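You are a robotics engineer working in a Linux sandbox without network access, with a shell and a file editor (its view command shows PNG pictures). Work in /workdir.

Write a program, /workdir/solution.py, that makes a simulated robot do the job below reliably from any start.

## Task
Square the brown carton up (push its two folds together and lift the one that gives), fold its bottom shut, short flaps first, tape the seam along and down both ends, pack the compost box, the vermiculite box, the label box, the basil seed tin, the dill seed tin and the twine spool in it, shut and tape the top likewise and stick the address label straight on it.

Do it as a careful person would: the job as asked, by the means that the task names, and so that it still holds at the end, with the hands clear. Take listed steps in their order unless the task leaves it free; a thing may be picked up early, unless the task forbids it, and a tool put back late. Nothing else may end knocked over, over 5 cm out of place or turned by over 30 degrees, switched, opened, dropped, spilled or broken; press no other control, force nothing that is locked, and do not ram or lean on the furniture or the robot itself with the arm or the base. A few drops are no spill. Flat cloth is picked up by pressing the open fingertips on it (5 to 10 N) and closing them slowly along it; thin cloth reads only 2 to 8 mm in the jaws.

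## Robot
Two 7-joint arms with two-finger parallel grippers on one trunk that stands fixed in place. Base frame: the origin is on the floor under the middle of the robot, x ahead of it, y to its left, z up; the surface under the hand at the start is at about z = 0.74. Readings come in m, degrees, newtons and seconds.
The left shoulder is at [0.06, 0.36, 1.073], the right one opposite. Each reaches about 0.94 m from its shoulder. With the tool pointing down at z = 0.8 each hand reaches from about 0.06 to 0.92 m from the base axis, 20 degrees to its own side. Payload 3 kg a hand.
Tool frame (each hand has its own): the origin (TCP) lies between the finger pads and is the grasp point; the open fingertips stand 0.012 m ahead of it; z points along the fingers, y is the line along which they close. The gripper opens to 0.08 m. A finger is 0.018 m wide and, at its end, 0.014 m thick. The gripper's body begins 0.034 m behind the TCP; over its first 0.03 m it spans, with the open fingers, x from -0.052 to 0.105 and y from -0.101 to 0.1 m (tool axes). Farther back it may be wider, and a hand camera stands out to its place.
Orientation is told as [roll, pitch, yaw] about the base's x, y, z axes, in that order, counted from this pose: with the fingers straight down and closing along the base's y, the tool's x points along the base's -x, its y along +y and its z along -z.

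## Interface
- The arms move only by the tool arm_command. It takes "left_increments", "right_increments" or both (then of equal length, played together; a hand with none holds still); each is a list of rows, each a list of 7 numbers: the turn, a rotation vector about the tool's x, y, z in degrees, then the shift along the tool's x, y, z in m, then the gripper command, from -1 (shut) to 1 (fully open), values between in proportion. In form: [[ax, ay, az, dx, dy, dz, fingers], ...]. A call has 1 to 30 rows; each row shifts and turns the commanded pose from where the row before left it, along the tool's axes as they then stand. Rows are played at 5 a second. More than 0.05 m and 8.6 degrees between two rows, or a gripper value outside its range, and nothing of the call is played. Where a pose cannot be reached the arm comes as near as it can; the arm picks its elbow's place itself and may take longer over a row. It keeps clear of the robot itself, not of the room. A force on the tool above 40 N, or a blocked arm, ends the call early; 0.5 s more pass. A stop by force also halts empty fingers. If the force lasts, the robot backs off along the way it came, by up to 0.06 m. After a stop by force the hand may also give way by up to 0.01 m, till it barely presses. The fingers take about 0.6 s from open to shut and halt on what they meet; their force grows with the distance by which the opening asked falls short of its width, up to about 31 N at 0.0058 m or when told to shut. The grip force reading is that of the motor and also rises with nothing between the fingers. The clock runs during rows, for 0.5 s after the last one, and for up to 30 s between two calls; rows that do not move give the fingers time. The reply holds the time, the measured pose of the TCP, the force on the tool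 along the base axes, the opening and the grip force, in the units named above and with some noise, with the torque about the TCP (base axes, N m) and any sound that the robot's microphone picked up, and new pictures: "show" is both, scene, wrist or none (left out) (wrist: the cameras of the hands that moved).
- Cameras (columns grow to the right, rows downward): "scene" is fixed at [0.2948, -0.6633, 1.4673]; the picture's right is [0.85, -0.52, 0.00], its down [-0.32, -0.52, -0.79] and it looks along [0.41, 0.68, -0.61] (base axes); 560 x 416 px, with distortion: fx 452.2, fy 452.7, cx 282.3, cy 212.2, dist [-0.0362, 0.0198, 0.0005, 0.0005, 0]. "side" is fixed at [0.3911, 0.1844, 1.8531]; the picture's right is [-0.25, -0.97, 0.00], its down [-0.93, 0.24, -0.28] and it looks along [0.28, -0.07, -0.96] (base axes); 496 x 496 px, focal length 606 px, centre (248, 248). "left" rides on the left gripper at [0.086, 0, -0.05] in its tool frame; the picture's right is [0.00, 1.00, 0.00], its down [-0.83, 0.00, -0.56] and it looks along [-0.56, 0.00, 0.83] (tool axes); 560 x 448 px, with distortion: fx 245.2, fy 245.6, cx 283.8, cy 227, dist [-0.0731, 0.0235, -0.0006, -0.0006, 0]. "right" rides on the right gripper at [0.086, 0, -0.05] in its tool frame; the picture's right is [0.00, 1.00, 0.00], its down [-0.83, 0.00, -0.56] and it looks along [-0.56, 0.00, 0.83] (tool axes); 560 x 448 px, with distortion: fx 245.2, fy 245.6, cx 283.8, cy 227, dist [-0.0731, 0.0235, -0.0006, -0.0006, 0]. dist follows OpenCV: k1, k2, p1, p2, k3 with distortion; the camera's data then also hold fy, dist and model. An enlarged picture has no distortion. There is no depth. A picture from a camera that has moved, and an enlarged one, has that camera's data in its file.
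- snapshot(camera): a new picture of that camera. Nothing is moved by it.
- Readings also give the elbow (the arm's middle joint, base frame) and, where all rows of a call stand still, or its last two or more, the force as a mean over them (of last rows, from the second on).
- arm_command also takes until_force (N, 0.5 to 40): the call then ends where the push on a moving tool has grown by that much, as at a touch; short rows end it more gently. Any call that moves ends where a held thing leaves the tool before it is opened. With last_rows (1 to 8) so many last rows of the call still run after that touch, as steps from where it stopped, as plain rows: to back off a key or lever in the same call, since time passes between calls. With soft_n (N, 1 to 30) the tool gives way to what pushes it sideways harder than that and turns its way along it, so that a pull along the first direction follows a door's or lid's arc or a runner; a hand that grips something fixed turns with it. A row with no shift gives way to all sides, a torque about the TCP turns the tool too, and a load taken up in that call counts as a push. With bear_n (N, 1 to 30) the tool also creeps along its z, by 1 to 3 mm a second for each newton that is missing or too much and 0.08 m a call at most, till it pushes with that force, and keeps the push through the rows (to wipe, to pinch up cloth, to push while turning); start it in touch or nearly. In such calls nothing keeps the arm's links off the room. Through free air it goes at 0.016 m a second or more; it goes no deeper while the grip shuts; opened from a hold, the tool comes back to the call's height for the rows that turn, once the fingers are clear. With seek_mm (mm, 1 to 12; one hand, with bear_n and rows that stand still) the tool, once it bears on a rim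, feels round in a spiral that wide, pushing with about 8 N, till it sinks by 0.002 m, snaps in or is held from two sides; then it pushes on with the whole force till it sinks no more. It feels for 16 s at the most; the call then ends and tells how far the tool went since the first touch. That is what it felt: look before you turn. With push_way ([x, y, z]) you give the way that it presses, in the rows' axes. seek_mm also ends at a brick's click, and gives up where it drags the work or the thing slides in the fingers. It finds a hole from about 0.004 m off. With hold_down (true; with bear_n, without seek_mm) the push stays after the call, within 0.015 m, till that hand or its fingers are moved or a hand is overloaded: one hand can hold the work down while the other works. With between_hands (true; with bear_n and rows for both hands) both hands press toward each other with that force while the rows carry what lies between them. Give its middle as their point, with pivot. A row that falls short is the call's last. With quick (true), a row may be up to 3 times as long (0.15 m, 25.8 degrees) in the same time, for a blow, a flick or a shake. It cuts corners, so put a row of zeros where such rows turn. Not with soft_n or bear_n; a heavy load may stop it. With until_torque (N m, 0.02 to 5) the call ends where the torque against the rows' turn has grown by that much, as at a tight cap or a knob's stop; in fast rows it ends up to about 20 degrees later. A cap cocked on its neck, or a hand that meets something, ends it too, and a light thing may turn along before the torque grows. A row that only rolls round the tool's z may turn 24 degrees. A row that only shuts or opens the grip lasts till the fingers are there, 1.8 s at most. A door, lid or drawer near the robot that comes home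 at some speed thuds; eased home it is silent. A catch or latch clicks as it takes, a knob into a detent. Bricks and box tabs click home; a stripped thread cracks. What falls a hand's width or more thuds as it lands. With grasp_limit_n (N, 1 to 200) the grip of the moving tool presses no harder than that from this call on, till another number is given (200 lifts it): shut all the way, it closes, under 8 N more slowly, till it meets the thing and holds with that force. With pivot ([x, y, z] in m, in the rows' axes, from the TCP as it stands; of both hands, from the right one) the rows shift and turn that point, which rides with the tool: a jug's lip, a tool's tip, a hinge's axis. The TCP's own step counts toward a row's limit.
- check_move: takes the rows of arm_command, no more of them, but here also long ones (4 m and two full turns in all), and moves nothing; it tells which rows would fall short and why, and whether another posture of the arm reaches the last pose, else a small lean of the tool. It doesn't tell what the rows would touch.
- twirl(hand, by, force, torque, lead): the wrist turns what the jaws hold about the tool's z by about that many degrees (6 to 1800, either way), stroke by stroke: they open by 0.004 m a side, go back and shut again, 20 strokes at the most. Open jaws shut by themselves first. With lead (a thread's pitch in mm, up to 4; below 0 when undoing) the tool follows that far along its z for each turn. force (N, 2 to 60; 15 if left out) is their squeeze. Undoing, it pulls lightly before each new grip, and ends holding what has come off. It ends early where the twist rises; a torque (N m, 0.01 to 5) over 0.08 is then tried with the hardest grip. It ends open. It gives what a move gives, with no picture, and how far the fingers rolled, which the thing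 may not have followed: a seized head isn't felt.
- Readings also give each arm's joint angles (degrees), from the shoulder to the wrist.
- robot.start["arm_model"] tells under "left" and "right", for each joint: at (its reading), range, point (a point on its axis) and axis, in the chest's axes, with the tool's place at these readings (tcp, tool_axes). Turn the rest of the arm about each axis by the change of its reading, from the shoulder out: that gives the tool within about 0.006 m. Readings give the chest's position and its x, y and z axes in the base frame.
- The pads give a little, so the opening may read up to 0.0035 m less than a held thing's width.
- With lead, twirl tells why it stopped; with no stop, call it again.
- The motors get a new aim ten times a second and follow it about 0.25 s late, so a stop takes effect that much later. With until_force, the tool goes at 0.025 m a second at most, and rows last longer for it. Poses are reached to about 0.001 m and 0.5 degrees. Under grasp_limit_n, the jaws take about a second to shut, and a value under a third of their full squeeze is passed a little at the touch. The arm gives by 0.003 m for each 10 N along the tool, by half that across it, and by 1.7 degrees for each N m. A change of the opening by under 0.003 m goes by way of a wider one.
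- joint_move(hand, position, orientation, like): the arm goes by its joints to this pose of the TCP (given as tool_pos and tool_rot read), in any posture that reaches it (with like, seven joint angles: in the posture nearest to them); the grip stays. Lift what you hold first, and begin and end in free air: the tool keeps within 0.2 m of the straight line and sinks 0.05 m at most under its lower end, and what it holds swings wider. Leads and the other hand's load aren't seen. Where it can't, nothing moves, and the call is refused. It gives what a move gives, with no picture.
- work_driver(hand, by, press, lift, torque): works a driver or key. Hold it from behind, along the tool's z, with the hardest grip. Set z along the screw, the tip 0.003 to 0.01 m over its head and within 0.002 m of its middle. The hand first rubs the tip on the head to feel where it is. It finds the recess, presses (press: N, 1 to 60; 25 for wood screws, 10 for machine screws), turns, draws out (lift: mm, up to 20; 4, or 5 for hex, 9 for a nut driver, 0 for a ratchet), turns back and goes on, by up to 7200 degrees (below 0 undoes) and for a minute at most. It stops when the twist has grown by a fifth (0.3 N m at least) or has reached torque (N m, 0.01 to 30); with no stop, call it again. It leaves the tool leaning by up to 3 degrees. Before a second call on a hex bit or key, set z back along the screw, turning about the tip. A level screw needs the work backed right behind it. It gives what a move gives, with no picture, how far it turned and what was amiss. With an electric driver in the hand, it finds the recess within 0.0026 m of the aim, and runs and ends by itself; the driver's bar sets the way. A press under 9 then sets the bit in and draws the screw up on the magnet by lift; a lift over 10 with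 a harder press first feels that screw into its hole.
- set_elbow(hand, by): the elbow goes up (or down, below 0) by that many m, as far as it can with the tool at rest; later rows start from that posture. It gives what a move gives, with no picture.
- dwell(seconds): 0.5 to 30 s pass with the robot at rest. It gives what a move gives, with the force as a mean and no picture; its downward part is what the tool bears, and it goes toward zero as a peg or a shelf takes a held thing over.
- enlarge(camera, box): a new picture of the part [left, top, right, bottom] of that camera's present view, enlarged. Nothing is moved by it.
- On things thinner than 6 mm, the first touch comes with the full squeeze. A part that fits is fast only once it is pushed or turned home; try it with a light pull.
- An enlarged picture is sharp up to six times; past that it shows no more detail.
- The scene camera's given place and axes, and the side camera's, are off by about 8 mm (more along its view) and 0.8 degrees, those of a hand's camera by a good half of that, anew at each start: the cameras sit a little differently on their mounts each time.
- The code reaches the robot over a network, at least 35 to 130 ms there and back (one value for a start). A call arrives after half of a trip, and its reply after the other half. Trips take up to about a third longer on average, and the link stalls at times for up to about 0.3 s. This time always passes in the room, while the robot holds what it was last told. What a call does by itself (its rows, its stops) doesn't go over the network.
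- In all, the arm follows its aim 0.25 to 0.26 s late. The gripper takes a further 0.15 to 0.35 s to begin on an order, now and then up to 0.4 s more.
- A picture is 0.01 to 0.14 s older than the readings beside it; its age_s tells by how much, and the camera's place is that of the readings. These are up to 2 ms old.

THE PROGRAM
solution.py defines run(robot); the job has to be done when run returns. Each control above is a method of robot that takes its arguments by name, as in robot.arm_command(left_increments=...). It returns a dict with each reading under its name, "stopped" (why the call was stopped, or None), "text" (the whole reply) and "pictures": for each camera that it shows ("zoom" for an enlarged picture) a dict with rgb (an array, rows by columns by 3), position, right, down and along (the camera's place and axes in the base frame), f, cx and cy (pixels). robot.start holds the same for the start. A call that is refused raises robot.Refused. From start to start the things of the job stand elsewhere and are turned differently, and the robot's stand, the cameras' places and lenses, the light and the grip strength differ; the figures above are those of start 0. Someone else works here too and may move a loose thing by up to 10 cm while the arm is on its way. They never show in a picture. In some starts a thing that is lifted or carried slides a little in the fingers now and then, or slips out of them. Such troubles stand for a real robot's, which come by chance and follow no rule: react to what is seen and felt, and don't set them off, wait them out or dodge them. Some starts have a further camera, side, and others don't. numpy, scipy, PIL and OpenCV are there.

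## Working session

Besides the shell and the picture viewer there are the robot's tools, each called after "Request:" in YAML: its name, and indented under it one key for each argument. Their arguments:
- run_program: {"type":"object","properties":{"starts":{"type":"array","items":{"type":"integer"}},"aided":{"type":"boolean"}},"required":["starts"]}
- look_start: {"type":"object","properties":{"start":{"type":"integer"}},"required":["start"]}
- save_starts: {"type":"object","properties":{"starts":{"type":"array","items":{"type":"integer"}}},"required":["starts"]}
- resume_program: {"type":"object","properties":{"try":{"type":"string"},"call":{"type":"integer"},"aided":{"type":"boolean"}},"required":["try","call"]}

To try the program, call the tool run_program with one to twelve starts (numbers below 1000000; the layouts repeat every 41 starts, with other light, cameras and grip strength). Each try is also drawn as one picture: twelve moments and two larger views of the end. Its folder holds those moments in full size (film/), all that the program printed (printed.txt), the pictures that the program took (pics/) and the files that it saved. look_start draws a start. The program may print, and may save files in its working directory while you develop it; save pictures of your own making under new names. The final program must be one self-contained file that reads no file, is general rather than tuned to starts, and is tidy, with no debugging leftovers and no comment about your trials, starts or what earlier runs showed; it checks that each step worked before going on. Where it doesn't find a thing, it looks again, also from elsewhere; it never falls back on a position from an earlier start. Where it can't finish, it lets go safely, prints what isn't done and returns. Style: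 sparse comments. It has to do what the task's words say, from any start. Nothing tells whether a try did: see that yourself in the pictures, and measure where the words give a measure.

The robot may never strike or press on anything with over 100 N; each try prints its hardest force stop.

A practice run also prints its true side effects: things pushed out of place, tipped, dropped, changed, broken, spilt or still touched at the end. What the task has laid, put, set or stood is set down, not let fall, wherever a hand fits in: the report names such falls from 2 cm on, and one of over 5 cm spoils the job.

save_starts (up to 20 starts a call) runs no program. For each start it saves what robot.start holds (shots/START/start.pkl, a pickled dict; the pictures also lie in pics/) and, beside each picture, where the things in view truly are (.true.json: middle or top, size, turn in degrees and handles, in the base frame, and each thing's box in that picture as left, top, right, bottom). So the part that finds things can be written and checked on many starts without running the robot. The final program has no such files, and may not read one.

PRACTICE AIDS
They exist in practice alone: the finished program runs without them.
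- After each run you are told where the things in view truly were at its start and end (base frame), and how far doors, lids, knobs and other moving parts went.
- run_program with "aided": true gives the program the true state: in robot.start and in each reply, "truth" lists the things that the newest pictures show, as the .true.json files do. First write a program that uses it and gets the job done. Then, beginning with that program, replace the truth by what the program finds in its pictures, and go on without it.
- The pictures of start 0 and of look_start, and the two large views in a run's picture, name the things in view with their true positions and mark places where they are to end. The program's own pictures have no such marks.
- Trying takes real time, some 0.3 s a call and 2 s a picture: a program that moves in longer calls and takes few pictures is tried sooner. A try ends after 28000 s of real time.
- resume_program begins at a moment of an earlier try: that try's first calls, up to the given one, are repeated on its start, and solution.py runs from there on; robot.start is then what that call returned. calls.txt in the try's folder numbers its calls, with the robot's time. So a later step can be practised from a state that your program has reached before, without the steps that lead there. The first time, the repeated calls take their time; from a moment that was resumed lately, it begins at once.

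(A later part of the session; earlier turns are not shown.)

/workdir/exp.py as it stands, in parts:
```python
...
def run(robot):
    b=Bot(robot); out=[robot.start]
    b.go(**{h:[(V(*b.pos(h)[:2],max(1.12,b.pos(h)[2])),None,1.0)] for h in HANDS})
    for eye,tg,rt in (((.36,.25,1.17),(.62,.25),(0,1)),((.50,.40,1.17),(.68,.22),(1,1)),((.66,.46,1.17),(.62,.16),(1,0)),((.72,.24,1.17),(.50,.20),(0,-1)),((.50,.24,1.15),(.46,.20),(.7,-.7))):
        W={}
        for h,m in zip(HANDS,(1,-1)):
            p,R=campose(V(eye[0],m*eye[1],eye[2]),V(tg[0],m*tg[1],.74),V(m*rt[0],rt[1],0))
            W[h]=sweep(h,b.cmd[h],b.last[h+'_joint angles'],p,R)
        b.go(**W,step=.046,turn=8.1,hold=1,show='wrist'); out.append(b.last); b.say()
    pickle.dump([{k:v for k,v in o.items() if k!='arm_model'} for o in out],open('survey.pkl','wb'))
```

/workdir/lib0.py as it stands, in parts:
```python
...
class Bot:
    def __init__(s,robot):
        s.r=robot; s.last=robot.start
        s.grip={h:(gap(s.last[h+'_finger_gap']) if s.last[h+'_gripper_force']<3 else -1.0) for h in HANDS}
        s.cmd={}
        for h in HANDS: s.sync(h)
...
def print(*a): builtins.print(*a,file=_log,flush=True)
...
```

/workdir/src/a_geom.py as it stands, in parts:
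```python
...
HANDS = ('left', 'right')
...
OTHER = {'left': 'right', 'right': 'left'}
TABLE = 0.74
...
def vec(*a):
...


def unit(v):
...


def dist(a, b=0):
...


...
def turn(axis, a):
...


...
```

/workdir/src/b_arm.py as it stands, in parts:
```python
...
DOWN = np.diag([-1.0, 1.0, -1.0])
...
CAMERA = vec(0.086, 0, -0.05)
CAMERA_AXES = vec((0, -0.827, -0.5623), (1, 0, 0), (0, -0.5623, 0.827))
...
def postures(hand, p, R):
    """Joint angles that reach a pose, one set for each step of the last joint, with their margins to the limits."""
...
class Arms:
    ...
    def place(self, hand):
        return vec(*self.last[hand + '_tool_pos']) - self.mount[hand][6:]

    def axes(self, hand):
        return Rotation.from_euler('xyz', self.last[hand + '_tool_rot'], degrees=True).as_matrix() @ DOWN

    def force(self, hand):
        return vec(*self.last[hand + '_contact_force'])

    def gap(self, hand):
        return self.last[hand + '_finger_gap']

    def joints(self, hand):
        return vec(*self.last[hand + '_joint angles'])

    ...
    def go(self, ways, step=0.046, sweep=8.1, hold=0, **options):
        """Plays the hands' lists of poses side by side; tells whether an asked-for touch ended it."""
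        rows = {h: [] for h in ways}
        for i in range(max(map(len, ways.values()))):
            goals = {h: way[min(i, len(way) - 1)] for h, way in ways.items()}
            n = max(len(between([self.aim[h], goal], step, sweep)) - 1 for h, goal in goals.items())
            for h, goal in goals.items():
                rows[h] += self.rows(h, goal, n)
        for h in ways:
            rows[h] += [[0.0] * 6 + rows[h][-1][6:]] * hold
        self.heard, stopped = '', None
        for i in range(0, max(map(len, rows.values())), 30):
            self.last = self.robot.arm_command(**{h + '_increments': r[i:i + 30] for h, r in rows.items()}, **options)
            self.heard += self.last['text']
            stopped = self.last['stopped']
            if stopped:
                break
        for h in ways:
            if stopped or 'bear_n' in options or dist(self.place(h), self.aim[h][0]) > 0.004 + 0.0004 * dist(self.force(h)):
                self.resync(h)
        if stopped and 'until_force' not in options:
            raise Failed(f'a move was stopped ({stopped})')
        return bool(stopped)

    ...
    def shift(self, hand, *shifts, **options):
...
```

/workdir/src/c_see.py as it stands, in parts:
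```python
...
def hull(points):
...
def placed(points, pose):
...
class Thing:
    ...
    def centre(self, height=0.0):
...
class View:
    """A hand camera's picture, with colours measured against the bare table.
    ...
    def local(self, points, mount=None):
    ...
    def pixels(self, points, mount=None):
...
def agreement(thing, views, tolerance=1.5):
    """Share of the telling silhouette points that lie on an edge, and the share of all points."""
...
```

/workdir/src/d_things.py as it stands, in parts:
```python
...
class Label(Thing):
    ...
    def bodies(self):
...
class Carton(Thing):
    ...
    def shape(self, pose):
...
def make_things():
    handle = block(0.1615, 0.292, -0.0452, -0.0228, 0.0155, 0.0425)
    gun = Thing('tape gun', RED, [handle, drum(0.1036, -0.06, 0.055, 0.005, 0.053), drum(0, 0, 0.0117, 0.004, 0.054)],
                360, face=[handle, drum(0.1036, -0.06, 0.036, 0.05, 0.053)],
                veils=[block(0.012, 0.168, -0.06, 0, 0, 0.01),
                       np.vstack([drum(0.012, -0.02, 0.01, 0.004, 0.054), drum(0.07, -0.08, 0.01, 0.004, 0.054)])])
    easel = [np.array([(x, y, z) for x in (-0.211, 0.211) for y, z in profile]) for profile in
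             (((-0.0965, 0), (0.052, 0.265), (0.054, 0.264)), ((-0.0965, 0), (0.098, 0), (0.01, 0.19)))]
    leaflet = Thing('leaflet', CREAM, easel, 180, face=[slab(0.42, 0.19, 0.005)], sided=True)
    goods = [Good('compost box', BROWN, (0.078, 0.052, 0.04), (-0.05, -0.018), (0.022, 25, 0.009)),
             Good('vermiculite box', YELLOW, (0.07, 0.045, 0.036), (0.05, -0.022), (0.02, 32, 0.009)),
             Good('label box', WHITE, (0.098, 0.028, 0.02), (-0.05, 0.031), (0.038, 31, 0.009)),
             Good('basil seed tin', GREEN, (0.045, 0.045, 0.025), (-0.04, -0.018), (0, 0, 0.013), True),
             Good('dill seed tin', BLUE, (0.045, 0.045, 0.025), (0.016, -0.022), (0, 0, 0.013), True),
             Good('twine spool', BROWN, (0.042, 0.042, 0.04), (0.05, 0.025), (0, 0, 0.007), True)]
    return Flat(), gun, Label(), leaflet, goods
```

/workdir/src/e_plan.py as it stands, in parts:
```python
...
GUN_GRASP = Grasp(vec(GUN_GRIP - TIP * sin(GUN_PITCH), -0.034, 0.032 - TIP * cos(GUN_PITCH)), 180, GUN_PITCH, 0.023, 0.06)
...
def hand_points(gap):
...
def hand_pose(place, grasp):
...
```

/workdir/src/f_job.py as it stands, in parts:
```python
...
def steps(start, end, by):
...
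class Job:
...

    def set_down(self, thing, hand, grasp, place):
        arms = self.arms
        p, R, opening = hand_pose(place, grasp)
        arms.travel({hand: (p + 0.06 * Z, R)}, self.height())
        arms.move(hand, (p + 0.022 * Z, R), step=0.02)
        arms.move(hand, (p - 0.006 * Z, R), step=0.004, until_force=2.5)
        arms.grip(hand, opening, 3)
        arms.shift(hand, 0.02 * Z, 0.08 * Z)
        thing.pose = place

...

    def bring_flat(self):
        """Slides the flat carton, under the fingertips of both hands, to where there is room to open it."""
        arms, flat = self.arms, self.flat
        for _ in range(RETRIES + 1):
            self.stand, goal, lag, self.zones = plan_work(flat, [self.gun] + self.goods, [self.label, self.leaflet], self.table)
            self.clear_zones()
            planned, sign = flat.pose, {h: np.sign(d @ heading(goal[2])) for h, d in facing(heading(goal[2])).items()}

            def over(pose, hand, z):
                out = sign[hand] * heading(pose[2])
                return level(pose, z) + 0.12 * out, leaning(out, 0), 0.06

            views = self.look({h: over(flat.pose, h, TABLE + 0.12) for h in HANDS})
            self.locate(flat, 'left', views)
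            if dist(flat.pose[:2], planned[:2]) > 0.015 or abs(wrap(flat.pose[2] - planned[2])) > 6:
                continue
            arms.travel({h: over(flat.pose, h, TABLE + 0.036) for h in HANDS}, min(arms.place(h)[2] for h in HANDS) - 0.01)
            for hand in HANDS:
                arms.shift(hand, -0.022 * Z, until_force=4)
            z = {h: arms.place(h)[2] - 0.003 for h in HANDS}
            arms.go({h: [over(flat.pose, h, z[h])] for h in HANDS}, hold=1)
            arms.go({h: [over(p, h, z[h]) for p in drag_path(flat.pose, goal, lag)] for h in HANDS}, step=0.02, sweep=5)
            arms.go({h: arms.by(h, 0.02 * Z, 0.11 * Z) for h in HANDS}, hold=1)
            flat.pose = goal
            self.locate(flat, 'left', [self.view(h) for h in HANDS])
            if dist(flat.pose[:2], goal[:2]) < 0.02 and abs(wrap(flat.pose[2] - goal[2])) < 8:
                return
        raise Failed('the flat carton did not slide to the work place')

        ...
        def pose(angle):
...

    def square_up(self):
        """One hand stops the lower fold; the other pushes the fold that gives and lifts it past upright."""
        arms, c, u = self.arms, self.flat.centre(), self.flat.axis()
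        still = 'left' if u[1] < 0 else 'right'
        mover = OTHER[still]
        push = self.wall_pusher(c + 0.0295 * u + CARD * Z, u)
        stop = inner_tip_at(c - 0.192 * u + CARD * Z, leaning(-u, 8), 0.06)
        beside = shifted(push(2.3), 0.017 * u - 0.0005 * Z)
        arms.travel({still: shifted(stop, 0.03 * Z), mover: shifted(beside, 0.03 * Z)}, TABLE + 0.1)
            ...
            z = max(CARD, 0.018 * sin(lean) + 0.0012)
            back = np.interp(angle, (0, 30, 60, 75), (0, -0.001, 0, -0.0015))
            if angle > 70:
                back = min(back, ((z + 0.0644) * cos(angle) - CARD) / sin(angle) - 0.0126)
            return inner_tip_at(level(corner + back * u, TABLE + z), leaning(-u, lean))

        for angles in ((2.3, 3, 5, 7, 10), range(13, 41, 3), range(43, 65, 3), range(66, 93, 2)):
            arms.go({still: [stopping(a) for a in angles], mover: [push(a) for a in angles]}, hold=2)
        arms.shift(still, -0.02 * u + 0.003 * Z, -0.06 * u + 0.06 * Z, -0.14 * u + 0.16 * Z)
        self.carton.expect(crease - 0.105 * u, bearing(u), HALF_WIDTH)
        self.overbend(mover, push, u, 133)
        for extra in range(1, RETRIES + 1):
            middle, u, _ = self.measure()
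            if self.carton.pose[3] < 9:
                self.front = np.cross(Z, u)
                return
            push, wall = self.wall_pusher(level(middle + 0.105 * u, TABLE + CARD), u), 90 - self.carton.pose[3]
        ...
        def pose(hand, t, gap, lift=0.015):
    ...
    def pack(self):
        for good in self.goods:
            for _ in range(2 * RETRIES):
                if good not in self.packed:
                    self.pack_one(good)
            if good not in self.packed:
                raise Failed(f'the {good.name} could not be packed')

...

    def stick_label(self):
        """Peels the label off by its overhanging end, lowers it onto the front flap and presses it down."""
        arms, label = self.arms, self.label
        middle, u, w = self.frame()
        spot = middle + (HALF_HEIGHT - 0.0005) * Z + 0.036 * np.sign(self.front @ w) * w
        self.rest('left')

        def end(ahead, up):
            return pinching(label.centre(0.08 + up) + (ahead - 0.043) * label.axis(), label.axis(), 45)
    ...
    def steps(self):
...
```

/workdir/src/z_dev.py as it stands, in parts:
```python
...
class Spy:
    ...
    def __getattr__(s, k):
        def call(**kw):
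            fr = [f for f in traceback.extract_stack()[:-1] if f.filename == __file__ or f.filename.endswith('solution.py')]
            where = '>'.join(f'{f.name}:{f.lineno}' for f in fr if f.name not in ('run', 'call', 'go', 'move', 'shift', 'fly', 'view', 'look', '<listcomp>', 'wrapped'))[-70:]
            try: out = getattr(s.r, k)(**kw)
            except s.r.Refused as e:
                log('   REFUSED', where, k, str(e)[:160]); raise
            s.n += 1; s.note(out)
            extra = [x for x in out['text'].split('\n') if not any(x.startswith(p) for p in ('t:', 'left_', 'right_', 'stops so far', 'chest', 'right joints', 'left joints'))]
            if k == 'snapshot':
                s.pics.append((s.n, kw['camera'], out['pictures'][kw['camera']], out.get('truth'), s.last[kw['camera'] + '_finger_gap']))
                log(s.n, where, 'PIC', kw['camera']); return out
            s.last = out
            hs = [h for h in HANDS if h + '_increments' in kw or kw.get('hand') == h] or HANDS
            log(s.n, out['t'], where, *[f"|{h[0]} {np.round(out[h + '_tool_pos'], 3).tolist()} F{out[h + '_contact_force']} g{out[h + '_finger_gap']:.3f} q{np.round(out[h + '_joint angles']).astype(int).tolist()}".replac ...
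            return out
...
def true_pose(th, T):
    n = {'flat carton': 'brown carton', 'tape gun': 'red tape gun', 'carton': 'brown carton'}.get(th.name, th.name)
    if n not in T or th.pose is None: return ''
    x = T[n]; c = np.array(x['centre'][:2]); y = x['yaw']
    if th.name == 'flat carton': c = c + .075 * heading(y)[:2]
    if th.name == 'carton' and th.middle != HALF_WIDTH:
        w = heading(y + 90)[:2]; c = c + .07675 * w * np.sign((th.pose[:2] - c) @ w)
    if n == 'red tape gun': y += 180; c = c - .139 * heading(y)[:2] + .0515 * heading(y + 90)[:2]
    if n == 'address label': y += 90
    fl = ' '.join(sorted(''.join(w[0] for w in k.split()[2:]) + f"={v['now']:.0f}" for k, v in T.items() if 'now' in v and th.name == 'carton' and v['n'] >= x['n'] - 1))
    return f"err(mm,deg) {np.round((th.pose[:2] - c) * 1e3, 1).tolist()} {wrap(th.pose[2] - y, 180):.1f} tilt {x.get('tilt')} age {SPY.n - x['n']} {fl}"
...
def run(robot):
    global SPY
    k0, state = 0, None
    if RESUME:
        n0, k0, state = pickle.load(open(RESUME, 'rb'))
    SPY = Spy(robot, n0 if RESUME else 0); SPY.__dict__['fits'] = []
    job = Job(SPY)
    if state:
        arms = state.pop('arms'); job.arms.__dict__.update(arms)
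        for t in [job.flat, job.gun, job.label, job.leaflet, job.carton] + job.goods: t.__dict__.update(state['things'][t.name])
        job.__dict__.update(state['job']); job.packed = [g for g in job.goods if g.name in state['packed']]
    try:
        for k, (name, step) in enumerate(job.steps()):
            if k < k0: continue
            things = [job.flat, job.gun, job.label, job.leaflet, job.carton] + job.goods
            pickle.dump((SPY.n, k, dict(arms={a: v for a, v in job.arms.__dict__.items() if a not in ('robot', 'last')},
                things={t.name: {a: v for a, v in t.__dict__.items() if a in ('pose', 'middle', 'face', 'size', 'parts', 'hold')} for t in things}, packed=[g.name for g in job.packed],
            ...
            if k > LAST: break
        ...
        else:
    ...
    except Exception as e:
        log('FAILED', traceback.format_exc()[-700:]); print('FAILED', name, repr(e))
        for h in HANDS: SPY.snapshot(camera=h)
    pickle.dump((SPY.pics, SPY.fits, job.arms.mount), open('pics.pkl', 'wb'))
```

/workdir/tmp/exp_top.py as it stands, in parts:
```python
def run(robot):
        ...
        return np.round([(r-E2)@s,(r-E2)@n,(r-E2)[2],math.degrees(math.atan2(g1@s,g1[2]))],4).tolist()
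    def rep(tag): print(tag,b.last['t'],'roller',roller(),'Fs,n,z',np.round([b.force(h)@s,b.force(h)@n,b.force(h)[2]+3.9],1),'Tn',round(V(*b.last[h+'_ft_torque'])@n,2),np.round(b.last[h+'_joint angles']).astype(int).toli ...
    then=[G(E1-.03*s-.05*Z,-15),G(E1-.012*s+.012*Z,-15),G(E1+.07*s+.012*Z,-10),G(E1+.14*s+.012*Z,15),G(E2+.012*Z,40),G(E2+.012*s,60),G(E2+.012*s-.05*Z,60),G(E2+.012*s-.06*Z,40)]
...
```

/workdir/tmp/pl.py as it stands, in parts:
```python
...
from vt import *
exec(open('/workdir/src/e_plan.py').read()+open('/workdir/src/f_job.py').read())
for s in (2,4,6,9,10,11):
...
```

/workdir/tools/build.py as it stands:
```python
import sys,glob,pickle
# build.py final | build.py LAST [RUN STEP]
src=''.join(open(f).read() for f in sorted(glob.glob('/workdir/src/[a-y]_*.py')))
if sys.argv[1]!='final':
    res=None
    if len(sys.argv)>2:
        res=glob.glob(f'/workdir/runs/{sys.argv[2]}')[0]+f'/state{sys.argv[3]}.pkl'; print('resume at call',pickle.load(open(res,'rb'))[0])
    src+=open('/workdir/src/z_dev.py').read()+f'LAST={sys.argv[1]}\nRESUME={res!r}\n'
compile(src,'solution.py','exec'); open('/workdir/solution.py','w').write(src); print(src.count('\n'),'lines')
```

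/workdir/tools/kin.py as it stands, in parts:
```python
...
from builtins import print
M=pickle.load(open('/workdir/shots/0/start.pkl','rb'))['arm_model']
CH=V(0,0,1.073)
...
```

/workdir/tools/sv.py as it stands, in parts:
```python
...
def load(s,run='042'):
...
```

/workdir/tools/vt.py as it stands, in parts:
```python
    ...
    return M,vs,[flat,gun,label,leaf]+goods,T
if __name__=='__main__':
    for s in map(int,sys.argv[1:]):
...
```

```bash
cd /workdir; cat > tools/mock.py <<'E'
"""Offline kinematic mock: python errors, reach, clearances. usage: mock.py [-v] [-fast] N.."""
import sys,glob,pickle,time,traceback,os
import numpy as np
src=''.join(open(f).read() for f in sorted(glob.glob('/workdir/src/[a-y]_*.py')))
open('/tmp/sol.py','w').write(src); exec(compile(src,'/tmp/sol.py','exec'))
np.set_printoptions(precision=3,suppress=True,linewidth=170)
ST=pickle.load(open('/workdir/shots/0/start.pkl','rb')); AM=ST['arm_model']
def fkp(h,q):
    m=AM[h]; R=np.eye(3); t=vec(0,0,1.073); P=[]
    for i in range(7):
        a=unit(m['axis'][i]); p=np.array(m['point'][i]); P.append(R@p+t)
        Q=turn(a,q[i]-m['at'][i]); t=t+R@(p-Q@p); R=R@Q
    return np.array(P)
COL={'flat carton':(150,110,70),'carton':(150,110,70),'tape gun':(170,40,35),'address label':(235,235,235),'leaflet':(205,200,180),'compost box':(150,110,70),'vermiculite box':(210,180,50),'label box':(225,225,225),'basil seed tin':(50,130,60),'dill seed tin':(50,90,170),'twine spool':(160,120,75)}
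class Mock:
    class Refused(Exception): pass
    def __init__(s,lay,verbose):
        s.lay,s.tab=lay; s.v=verbose; s.n=0; s.t=0; s.job=None; s.notes={}; s.held={}
        s.p={h:vec(*ST[h+'_tool_pos']) for h in HANDS}; s.R={h:DOWN.copy() for h in HANDS}; s.q={h:vec(*ST[h+'_joint angles']) for h in HANDS}
        s.g={h:.08 for h in HANDS}; s.F={h:np.zeros(3) for h in HANDS}; s.start=s.reply(); s.ob={}
    def reply(s,stopped=None,text=''):
        s.n+=1; o=dict(t=s.t,stopped=stopped,text=text,pictures={})
        for h in HANDS:
            o.update({h+'_tool_pos':s.p[h].tolist(),h+'_tool_rot':Rotation.from_matrix(s.R[h]@DOWN.T).as_euler('xyz',degrees=True).tolist(),h+'_contact_force':s.F[h].tolist(),h+'_ft_torque':[0,0,0],h+'_finger_gap':s.g[h],h+'_joint angles':s.q[h].tolist(),h+'_gripper_force':0})
        return o
    def site(s):
        f=sys._getframe(); out=[]
        while f:
            if f.f_code.co_filename=='/tmp/sol.py' and isinstance(f.f_locals.get('self'),Job): out.append(f)
            f=f.f_back
        return out
    def note(s,kind,val,extra=''):
        k=('>'.join(f'{f.f_code.co_name}:{f.f_lineno}' for f in s.site()[::-1] if f.f_code.co_name not in('look','attempt'))[-60:],kind)
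        if k not in s.notes or val<s.notes[k][0]: s.notes[k]=(val,extra,s.n)
    def check(s,h):
        j=s.job; p,R=s.p[h],s.R[h]; names=[f.f_code.co_name for f in s.site()]
        pts=p+hand_points(s.g[h])@R.T; P=fkp(h,s.q[h])
        arm=np.vstack([np.linspace(P[3],P[5],8),np.linspace(P[5],p-.16*R[:,2],4)])
        for t in s.world():
            if t.name in s.held.values() : continue
            key=(t.name,tuple(t.pose))
            if key not in s.ob: s.ob[key]=[ConvexHull(placed(b+(np.arange(len(b))%2)[:,None]*vec(0,0,1e-4),t.pose)).equations for b in t.bodies()]
            d=min((pts@E[:,:3].T+E[:,3]).max(1).min() for E in s.ob[key]); a=min((arm@E[:,:3].T+E[:,3]).max(1).min() for E in s.ob[key])-.055
            box=t.name in('carton','flat carton'); transit=any(n in('look','rest') for n in names) or sys._getframe(3).f_code.co_name in('fly','steer') or sys._getframe(2).f_code.co_name=='steer'
            mine=any(f.f_locals.get('thing') is t for f in s.site()) or t.name=='address label' and 'stick_label' in names and h=='right'
            if (d<.008 and not (box and not transit) and not (mine and not transit)) : s.note(f'{h} hand near {t.name}',d)
            if a<.01: s.note(f'{h} ARM near {t.name}',a)
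        if h in s.held and s.held[h]=='tape gun':
            G=np.vstack(j.gun.bodies()); hp,hR,_=hand_pose(vec(0,0,0),GUN_GRASP); G=(placed(G,vec(0,0,0))-hp)@hR@R.T+p
            for t in s.world():
                if t is j.gun or t.name=='carton' and sys._getframe(2).f_code.co_name!='steer' and sys._getframe(3).f_code.co_name!='fly': continue
                d=min((G@E[:,:3].T+E[:,3]).max(1).min() for E in s.ob[(t.name,tuple(t.pose))])
                if d<.01: s.note(f'GUN near {t.name}',d)
        o=OTHER[h]; Po=fkp(o,s.q[o]); oa=np.vstack([np.linspace(Po[3],Po[5],8),np.linspace(Po[5],s.p[o]-.07*s.R[o][:,2],5)])
        d=np.linalg.norm(np.vstack([arm,p-.07*R[:,2]])[:,None]-oa,axis=-1).min()
        if d<.13: s.note('arms close',d)
        if pts[:,2].min()<TABLE-.003: s.note(f'{h} under table',pts[:,2].min()-TABLE)
    def track(s,h,p,R,like=None):
        q,m=postures(h,p,R)
        if not len(q): s.note(f'{h} UNREACHABLE',-1,p); return False
        d=np.abs(q-(s.q[h] if like is None else like)); i=np.argmin((d**2).sum(1)/100+(0 if like is not None else (10/(m+2))**2+.1*(q[:,2]/60)**2))
        if d[i].max()>35 and like is None: s.note(f'{h} JUMP',-d[i].max(),(p,s.q[h].round(),q[i].round()))
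        if m[i]<3: s.note(f'{h} margin',m[i],q[i].round())
        s.q[h]=q[i]; s.p[h]=p; s.R[h]=R; return True
    def arm_command(s,**kw):
        rows={h:kw[h+'_increments'] for h in HANDS if h+'_increments' in kw}; n={len(r) for r in rows.values()}
        assert len(n)==1 and 1<=min(n)<=30,n
        import json; json.dumps(kw)
        fr=s.site(); name=fr[0].f_code.co_name; stop=None; text=''
        for h,rs in rows.items():
            for r in rs:
                assert len(r)==7 and dist(r[:3])<=8.6 and dist(r[3:6])<=.05 and -1<=r[6]<=1,r
        for i in range(min(n)):
            for h,rs in rows.items():
                r=rs[i]; g=(r[6]+1)*.04
                if g<.001 and name=='take': s.held[h]=fr[0].f_locals['thing'].name; s.w=fr[0].f_locals['grasp'].width-.001
                if g>.001: s.held.pop(h,None)
                s.g[h]=s.w if h in s.held else g
                if dist(r[:6])>0:
                    if not s.track(h,s.p[h]+s.R[h]@r[3:6],s.R[h]@Rotation.from_rotvec(r[:3],degrees=True).as_matrix()): return s.reply('out of reach')
                    s.check(h)
            s.t+=.2 if 'until_force' not in kw else max(.2,dist(r[3:6])/.025)
        s.t+=.7
        if 'until_force' in kw and name!='take':
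            back={'set_down':.006,'bring_flat':.01,'square_up':.005 if kw['until_force']<3 else .009,'tape':.022,'pack_one':0}.get(name,0)
            s.p[h]=s.p[h]-back*unit(s.R[h]@r[3:6]); stop='changed by as much as was asked'
        for h in HANDS: s.F[h]=np.zeros(3)
        if name=='tumble' and 'u' in fr[0].f_locals and 'gap' in fr[0].f_locals and 'squeeze' not in fr[0].f_locals: u=fr[0].f_locals['u']; s.F={'right':7*u,'left':-7*u}
        if name=='tumble' and 'squeeze' in fr[0].f_locals and min(n)>12: s.job.carton.pose=vec(5,5,*s.job.carton.pose[2:])
        return s.reply(stop,'heard: snap' if name=='tape' else '')
    def joint_move(s,hand,position,orientation,like):
        R=Rotation.from_euler('xyz',orientation,degrees=True).as_matrix()@DOWN
        s.track(hand,vec(*position),R,vec(*like)); s.check(hand); s.t+=2.5; return s.reply()
    def dwell(s,seconds): s.t+=seconds; return s.reply()
    def world(s):
        j=s.job; out=[]
        for t in [j.flat if j.carton.pose is None else j.carton,j.gun,j.label,j.leaflet]+[g for g in j.goods if g not in j.packed]:
            if t.pose is None:
                import copy; t=copy.copy(t); t.pose=s.lay[t.name]
            out.append(t)
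        return out
    def snapshot(s,camera):
        h=camera; A=(s.R[h]@CAMERA_AXES).T
        pic=dict(position=s.p[h]+s.R[h]@CAMERA,right=A[0],down=A[1],along=A[2],f=245.2,fy=245.6,cx=283.8,cy=227,dist=[-0.0731,0.0235,-0.0006,-0.0006,0],rgb=np.full((448,560,3),(120,150,125),np.uint8))
        if not FAST:
            v=View(pic,np.zeros(9),.08,None); im=pic['rgb']
            for t in sorted(s.world(),key=lambda t:-dist(t.centre(),v.eye)):
                for b in t.shape(t.pose):
                    c=placed(b,t.pose); c=(c[:,None,None]+(c[None,:,None]-c[:,None,None])*vec(0,.25,.5)[:,None]).reshape(-1,3); c=c[v.local(c)[:,2]>.03]
                    if len(c)>3:
                        px=v.pixels(c); cv2.fillConvexPoly(im,(px[hull(px)]*16).astype(np.int32),COL[t.name],cv2.LINE_AA,4)
            s.lastpic=im
        s.n+=1; return dict(pictures={h:pic},text='')
if __name__=='__main__':
    FAST='-slow' not in sys.argv; V='-v' in sys.argv
    _follow,_find,_fit=follow,find,fit
    for n in [int(a) for a in sys.argv[1:] if a[0]!='-']:
        lay=pickle.load(open(f'/workdir/tmp/lays/{n}.pkl','rb')); m=Mock(lay,V); job=m.job=Job(m); t0=time.time()
        def find(t,*a,**k):
            if t.pose is None: t.pose=lay[0][t.name].copy()
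            return True
        def follow(t,views):
            if not FAST and t.name=='carton':
                p=t.pose.copy(); ok=_follow(t,views); print('   follow',ok,t.pose-p,agreement(t,views)); t.pose=p
            return True
        def fit(*a,**k):
            if not FAST and len(a)==3: _fit(*a)
        bare_cells=lambda v:np.c_[lay[1],np.full(len(lay[1]),TABLE)]
        if os.path.exists('/workdir/tools/mockpatch.py'): exec(open('/workdir/tools/mockpatch.py').read())
        try:
            for name,step in job.steps():
                step()
                if V: print('  ',name,m.n,round(m.t))
            if hasattr(job,'finish'): job.finish()
            print(n,'done',m.n,'calls',round(m.t),'s; cpu',round(time.time()-t0))
        except Failed as e: print(n,'FAILED',name,e,[f'{f.name}:{f.lineno}' for f in traceback.extract_tb(e.__traceback__)][1:])
        except Exception: print(n,'CRASH',traceback.format_exc()[-900:])
        for k,v in m.notes.items(): print('    ',v[2],*k,round(v[0],3),v[1] if V else '')
E
python3 tools/mock.py -v 3
```

```text
   find the things 17 13
   make room 54 86
   square the carton 73 132
   stand it on end 87 160
   shut its bottom 113 215
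   tape its bottom 172 369
   turn it over 198 423
   open its top 206 442
   pack the goods 275 597
   shut its top 299 654
   tape its top 356 797
   stick the label on 389 858
3 done 389 calls 858 s; cpu 12
     8 survey:977>scan:964 right JUMP -60.189 (array([ 0.613, -0.36 ,  1.118]), array([  4.,  -1.,  -3., 113.,  -1.,  72., -64.]), array([ 63.,   2., -63., 110.,   1.,  73., -73.]))
     8 survey:977>scan:964 left JUMP -60.189 (array([0.613, 0.36 , 1.118]), array([  4.,  -1.,  -3., 113.,  -1.,  72., -64.]), array([ 63.,   2., -63., 110.,   1.,  73., -73.]))
     25 ring_flat:1105>clear_zones:1095>put_aside:1082>set_down:1050 right JUMP -100.426 (array([ 0.424, -0.46 ,  0.857]), array([  49.,  -87., -101.,  165., -118.,   66.,  116.]), array([ 39.,  13., -69., 167., -53., -26., 113.]))
     25 ring_flat:1105>clear_zones:1095>put_aside:1082>set_down:1050 right margin 1.419 [-80.  28.  71. 167.  45. -32. 116.]
     42 bring_flat:1112 right JUMP -81.45 (array([ 0.424, -0.46 ,  0.919]), array([ -83.,  -92.,   86.,  167.,  109.,   82., -205.]), array([ -10.,  -14.,    8.,  169.,   61.,    0., -205.]))
     42 bring_flat:1112 right margin 0.599 [   1.  -16.  -13.  174.   19.   -3. -205.]
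     56 square_up:1159 left under table -0.005 
     57 square_up:1159 right margin 0.413 [-140.  -25.  164.  141.   78.   25.  -49.]
     57 square_up:1159 right under table -0.005 
     57 square_up:1159 right JUMP -51.796 (array([ 0.47 , -0.197,  0.758]), array([-140.,  -25.,  164.,  141.,   78.,   25.,  -49.]), array([-88., -59., 114., 141., 102.,  67., -49.]))
     63 square_up:1182 left hand near vermiculite box -0.006 
     62 square_up:1182 right margin 1.545 [-66. -97.  85. 139. 104. 104. -22.]
     62 square_up:1182 right JUMP -49.358 (array([ 0.47 , -0.097,  0.891]), array([-66., -97.,  85., 139., 104., 104., -22.]), array([-66., -48.,  96., 137.,  75.,  60., -19.]))
     64 square_up:1183 left hand near vermiculite box -0.009 
     96 shut_bottom:1293>fold_pair:1287 left ARM near carton 0.008 
     96 shut_bottom:1293>fold_pair:1287 right ARM near carton 0.008 
     98 shut_bottom:1293>fold_pair:1288 left ARM near carton 0.008 
     98 shut_bottom:1293>fold_pair:1288 right ARM near carton 0.008 
     104 shut_bottom:1296>fold_pair:1287 right JUMP -58.725 (array([ 0.425, -0.06 ,  0.939]), array([-121.,   -1.,  149.,  143., -118.,   -5.,  113.]), array([ -62.,   11.,   90.,  147., -107.,    5.,   95.]))
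     160 tape:1406>set_down:1050 right JUMP -90.193 (array([ 0.424, -0.46 ,  0.881]), array([-131.,   85.,   85.,  165., -111.,   65.,  116.]), array([-106.,   -5.,   74.,  167.,  -60.,  -18.,  116.]))
     160 tape:1406>set_down:1050 right margin 1.882 [-103.    3.   82.  173.   -9.  -18.  104.]
     165 tape:1407>rest:956 right margin 1.304 [-85. -98.  76. 166. 101.  90. -94.]
     166 tape:1407>rest:956 right JUMP -40.755 (array([ 0.424, -0.46 ,  0.972]), array([ -83.,  -88.,   75.,  165.,   97.,   81., -103.]), array([ -65.,  -48.,   61.,  166.,   78.,   40., -109.]))
     192 turn_over:1252>tumble:1236 left JUMP -43.379 (array([0.365, 0.044, 0.9  ]), array([-95.,   4., 141., 161.,  10.,   3., -19.]), array([-106.,    2.,  145.,  159.,  -34.,    2.,   17.]))
     200 open_top:1413>splay:1270 left ARM near carton 0.003 
     202 open_top:1413>splay:1271 left ARM near carton 0.003 
     207 pack:1420>pack_one:1432>take:1032 left JUMP -37.286 (array([0.545, 0.364, 1.034]), array([ 22.,  -2., -21., 123.,   5.,  74., -34.]), array([ 56.,   3., -59., 120.,   6.,  76., -31.]))
     216 pack:1420>pack_one:1439 left ARM near carton -0.0 
     226 pack:1420>pack_one:1437 left margin 2.188 [ 162.  -46. -100.  107.  -49.   71.   23.]
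     227 pack:1420>pack_one:1438 left margin 0.198 [ 164.  -67. -103.  109.  -71.   71.   32.]
     227 pack:1420>pack_one:1438 left JUMP -100.448 (array([ 0.471, -0.089,  0.845]), array([ 164.,  -67., -103.,  109.,  -71.,   71.,   32.]), array([ 79.,  34., -32., 113.,  27.,  40., -25.]))
     261 pack:1420>pack_one:1439 left margin 1.099 [ 163.  -67. -111.  115.  -76.   62.   35.]
     288 shut_top:1331 right JUMP -48.836 (array([ 0.451, -0.115,  0.894]), array([-102.,   -2.,  140.,  157.,   32.,   -1.,  -28.]), array([-102.,   -6.,  147.,  150.,   80.,   -1.,  -70.]))
     298 shut_top:1340 right JUMP -38.358 (array([ 0.504, -0.169,  0.98 ]), array([-104.,    2.,  141.,  146.,   98.,   -2.,  -97.]), array([-127.,    9.,  159.,  153.,   60.,   -1.,  -64.]))
     302 tape:1350>take:1032 right JUMP -109.945 (array([ 0.424, -0.46 ,  0.893]), array([-132.,   84.,   87.,  166., -109.,   65.,  116.]), array([-164.,    9.,  146.,  174.,    1.,  -11.,   65.]))
     302 tape:1350>take:1032 right margin 0.3 [-164.    9.  146.  174.    1.  -11.   65.]
     304 tape:1350>take:1037 right JUMP -64.566 (array([ 0.424, -0.46 ,  0.836]), array([-88.,  27.,  81., 166.,  55., -30., 116.]), array([-106.,  -25.,  106.,  157.,  120.,   20.,   77.]))
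     308 tape:1354 right margin 2.03 [-133.   22.  130.  143.  144.  -31.   29.]
     309 tape:1361 right margin 0.766 [-141.   16.  131.  138.  163.  -31.   14.]
     331 tape:1387 right margin 2.855 [ 161.  -60.  -85.  145. -135.   95.   74.]
     332 tape:1388 right margin 0.172 [ 164.  -38.  -88.  141. -123.   82.   83.]
     332 tape:1388 right JUMP -49.241 (array([0.345, 0.129, 1.017]), array([ 164.,  -38.,  -88.,  141., -123.,   82.,   83.]), array([ 148.,   11.,  -80.,  137., -104.,   43.,   98.]))
     341 tape:1399 right margin 0.586 [ 159.   33. -118.  164.  -10.  -32.   23.]
     341 tape:1399 right JUMP -137.306 (array([ 0.437, -0.054,  1.102]), array([ 159.,   33., -118.,  164.,  -10.,  -32.,   23.]), array([ 152.,   73., -105.,  153.,  127.,   34.,  -79.]))
     363 stick_label:1469 right margin 0.419 [  97.   99. -102.  123.  105.   84. -175.]
     366 stick_label:1472 right JUMP -38.219 (array([ 0.49 , -0.016,  0.95 ]), array([  43.,   11.,   -9.,  124.,   35.,   52., -205.]), array([   4.,   13.,   28.,  124.,   32.,   51., -205.]))
```

```bash
cd /workdir; python3 - <<'E'
s=open('tools/mock.py').read()
s=s.replace("""        d=np.abs(q-(s.q[h] if like is None else like)); i=np.argmin((d**2).sum(1)/100+(0 if like is not None else (10/(m+2))**2+.1*(q[:,2]/60)**2))
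        if d[i].max()>35 and like is None: s.note(f'{h} JUMP',-d[i].max(),(p,s.q[h].round(),q[i].round()))
        if m[i]<3: s.note(f'{h} margin',m[i],q[i].round())
""","""        d=np.abs(q-(s.q[h] if like is None else like)); i=np.argmin((d**2).sum(1)/100 if like is not None else (d[:,3:]**2).sum(1)/400+(20/(m+2))**2+(q[:,2]/40)**2+(q[:,4]/120)**2)
        if d[i,6]>100 and like is None: s.note(f'{h} JUMP',-d[i].max(),(p,s.q[h].round(),q[i].round()))
        if m.max()<5: s.note(f'{h} margin',m.max(),(p,q[i].round()))
""").replace("if a<.01:","if a<(-.01 if box else .01):").replace("<TABLE-.003","<TABLE-.006")
open('tools/mock.py','w').write(s)
s=open('src/f_job.py').read()
s=s.replace("arms.shift(still, -0.02 * u + 0.003 * Z, -0.06 * u + 0.06 * Z, -0.14 * u + 0.16 * Z)","arms.shift(still, -0.012 * u + 0.01 * Z, -0.05 * u + 0.07 * Z, -0.14 * u + 0.16 * Z)")
open('src/f_job.py','w').write(s)
E
python3 tools/mock.py -v 3 | tail -n +13;  python3 tools/mock.py 2 4 5 6 7 8 9 10 11 12
```

```text
3 done 393 calls 874 s; cpu 12
     63 square_up:1182 left hand near vermiculite box -0.006 
     64 square_up:1183 left hand near vermiculite box -0.002 
2 done 372 calls 812 s; cpu 9
     30 bring_flat:1112 right JUMP -198.0 
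     342 stick_label:1458 right hand near tape gun 0.008 
     343 stick_label:1459 right hand near tape gun 0.008 
     344 stick_label:1460 right hand near tape gun 0.004 
4 done 376 calls 794 s; cpu 10
     60 square_up:1182 left hand near basil seed tin -0.001 
     61 square_up:1183 left hand near basil seed tin -0.001 
     256 pack:1420>pack_one:1432>take:1032 right hand near carton -0.0 
     258 pack:1420>pack_one:1432>take:1037 right hand near carton -0.001 
5 done 362 calls 760 s; cpu 9
     22 bring_flat:1105>clear_zones:1095>put_aside:1081>take:1039 GUN near flat carton 0.003 
6 done 366 calls 776 s; cpu 8
     69 stand_up:1244>tumble:1236 left JUMP -105.0 
7 FAILED pack the goods no hand gets at the vermiculite box ['pack:1420', 'pack_one:1428', 'put_aside:1078']
     68 stand_up:1244>tumble:1236 left JUMP -105.0 
8 FAILED tape its bottom a move was stopped (out of reach) ['tape:1350', 'take:1032', 'travel:333', 'fly:317', 'go:267']
     40 bring_flat:1112 right JUMP -102.0 
     61 square_up:1183 left hand near compost box 0.003 
     113 tape:1350>take:1032 right margin 1.587 
     113 tape:1350>take:1032 right UNREACHABLE -1 
9 done 364 calls 770 s; cpu 8
     50 square_up:1183 right hand near tape gun -0.0 
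     65 stand_up:1246>tumble:1225 right hand near address label 0.005 
     334 stick_label:1458 right hand near tape gun 0.008 
10 done 380 calls 798 s; cpu 10
     299 tape:1350>take:1038 right hand near address label 0.007 
     300 tape:1350>take:1039 right hand near address label 0.007 
     155 tape:1406>set_down:1052 right hand near address label 0.007 
     227 pack:1420>pack_one:1432>take:1038 right ARM near carton -0.015 
     228 pack:1420>pack_one:1432>take:1039 right ARM near carton -0.015 
     350 stick_label:1458 right hand near tape gun -0.011 
     351 stick_label:1459 right hand near tape gun -0.011 
     352 stick_label:1460 right hand near tape gun -0.016 
     353 stick_label:1461 right hand near tape gun -0.009 
11 FAILED make room no hand gets at the label box ['bring_flat:1105', 'clear_zones:1095', 'put_aside:1078']
12 done 369 calls 784 s; cpu 8
     339 stick_label:1458 right hand near tape gun 0.001 
     340 stick_label:1459 right hand near tape gun 0.008 
```

```bash
cd /workdir; python3 - <<'E'
s=open('src/z_dev.py').read()
s=s.replace("        for h in HANDS: SPY.snapshot(camera=h)\n","        try:\n            for h in HANDS: SPY.snapshot(camera=h)\n        except Exception: pass\n")
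open('src/z_dev.py','w').write(s)
E
python3 tools/build.py 11
```

```text
1575 lines
```

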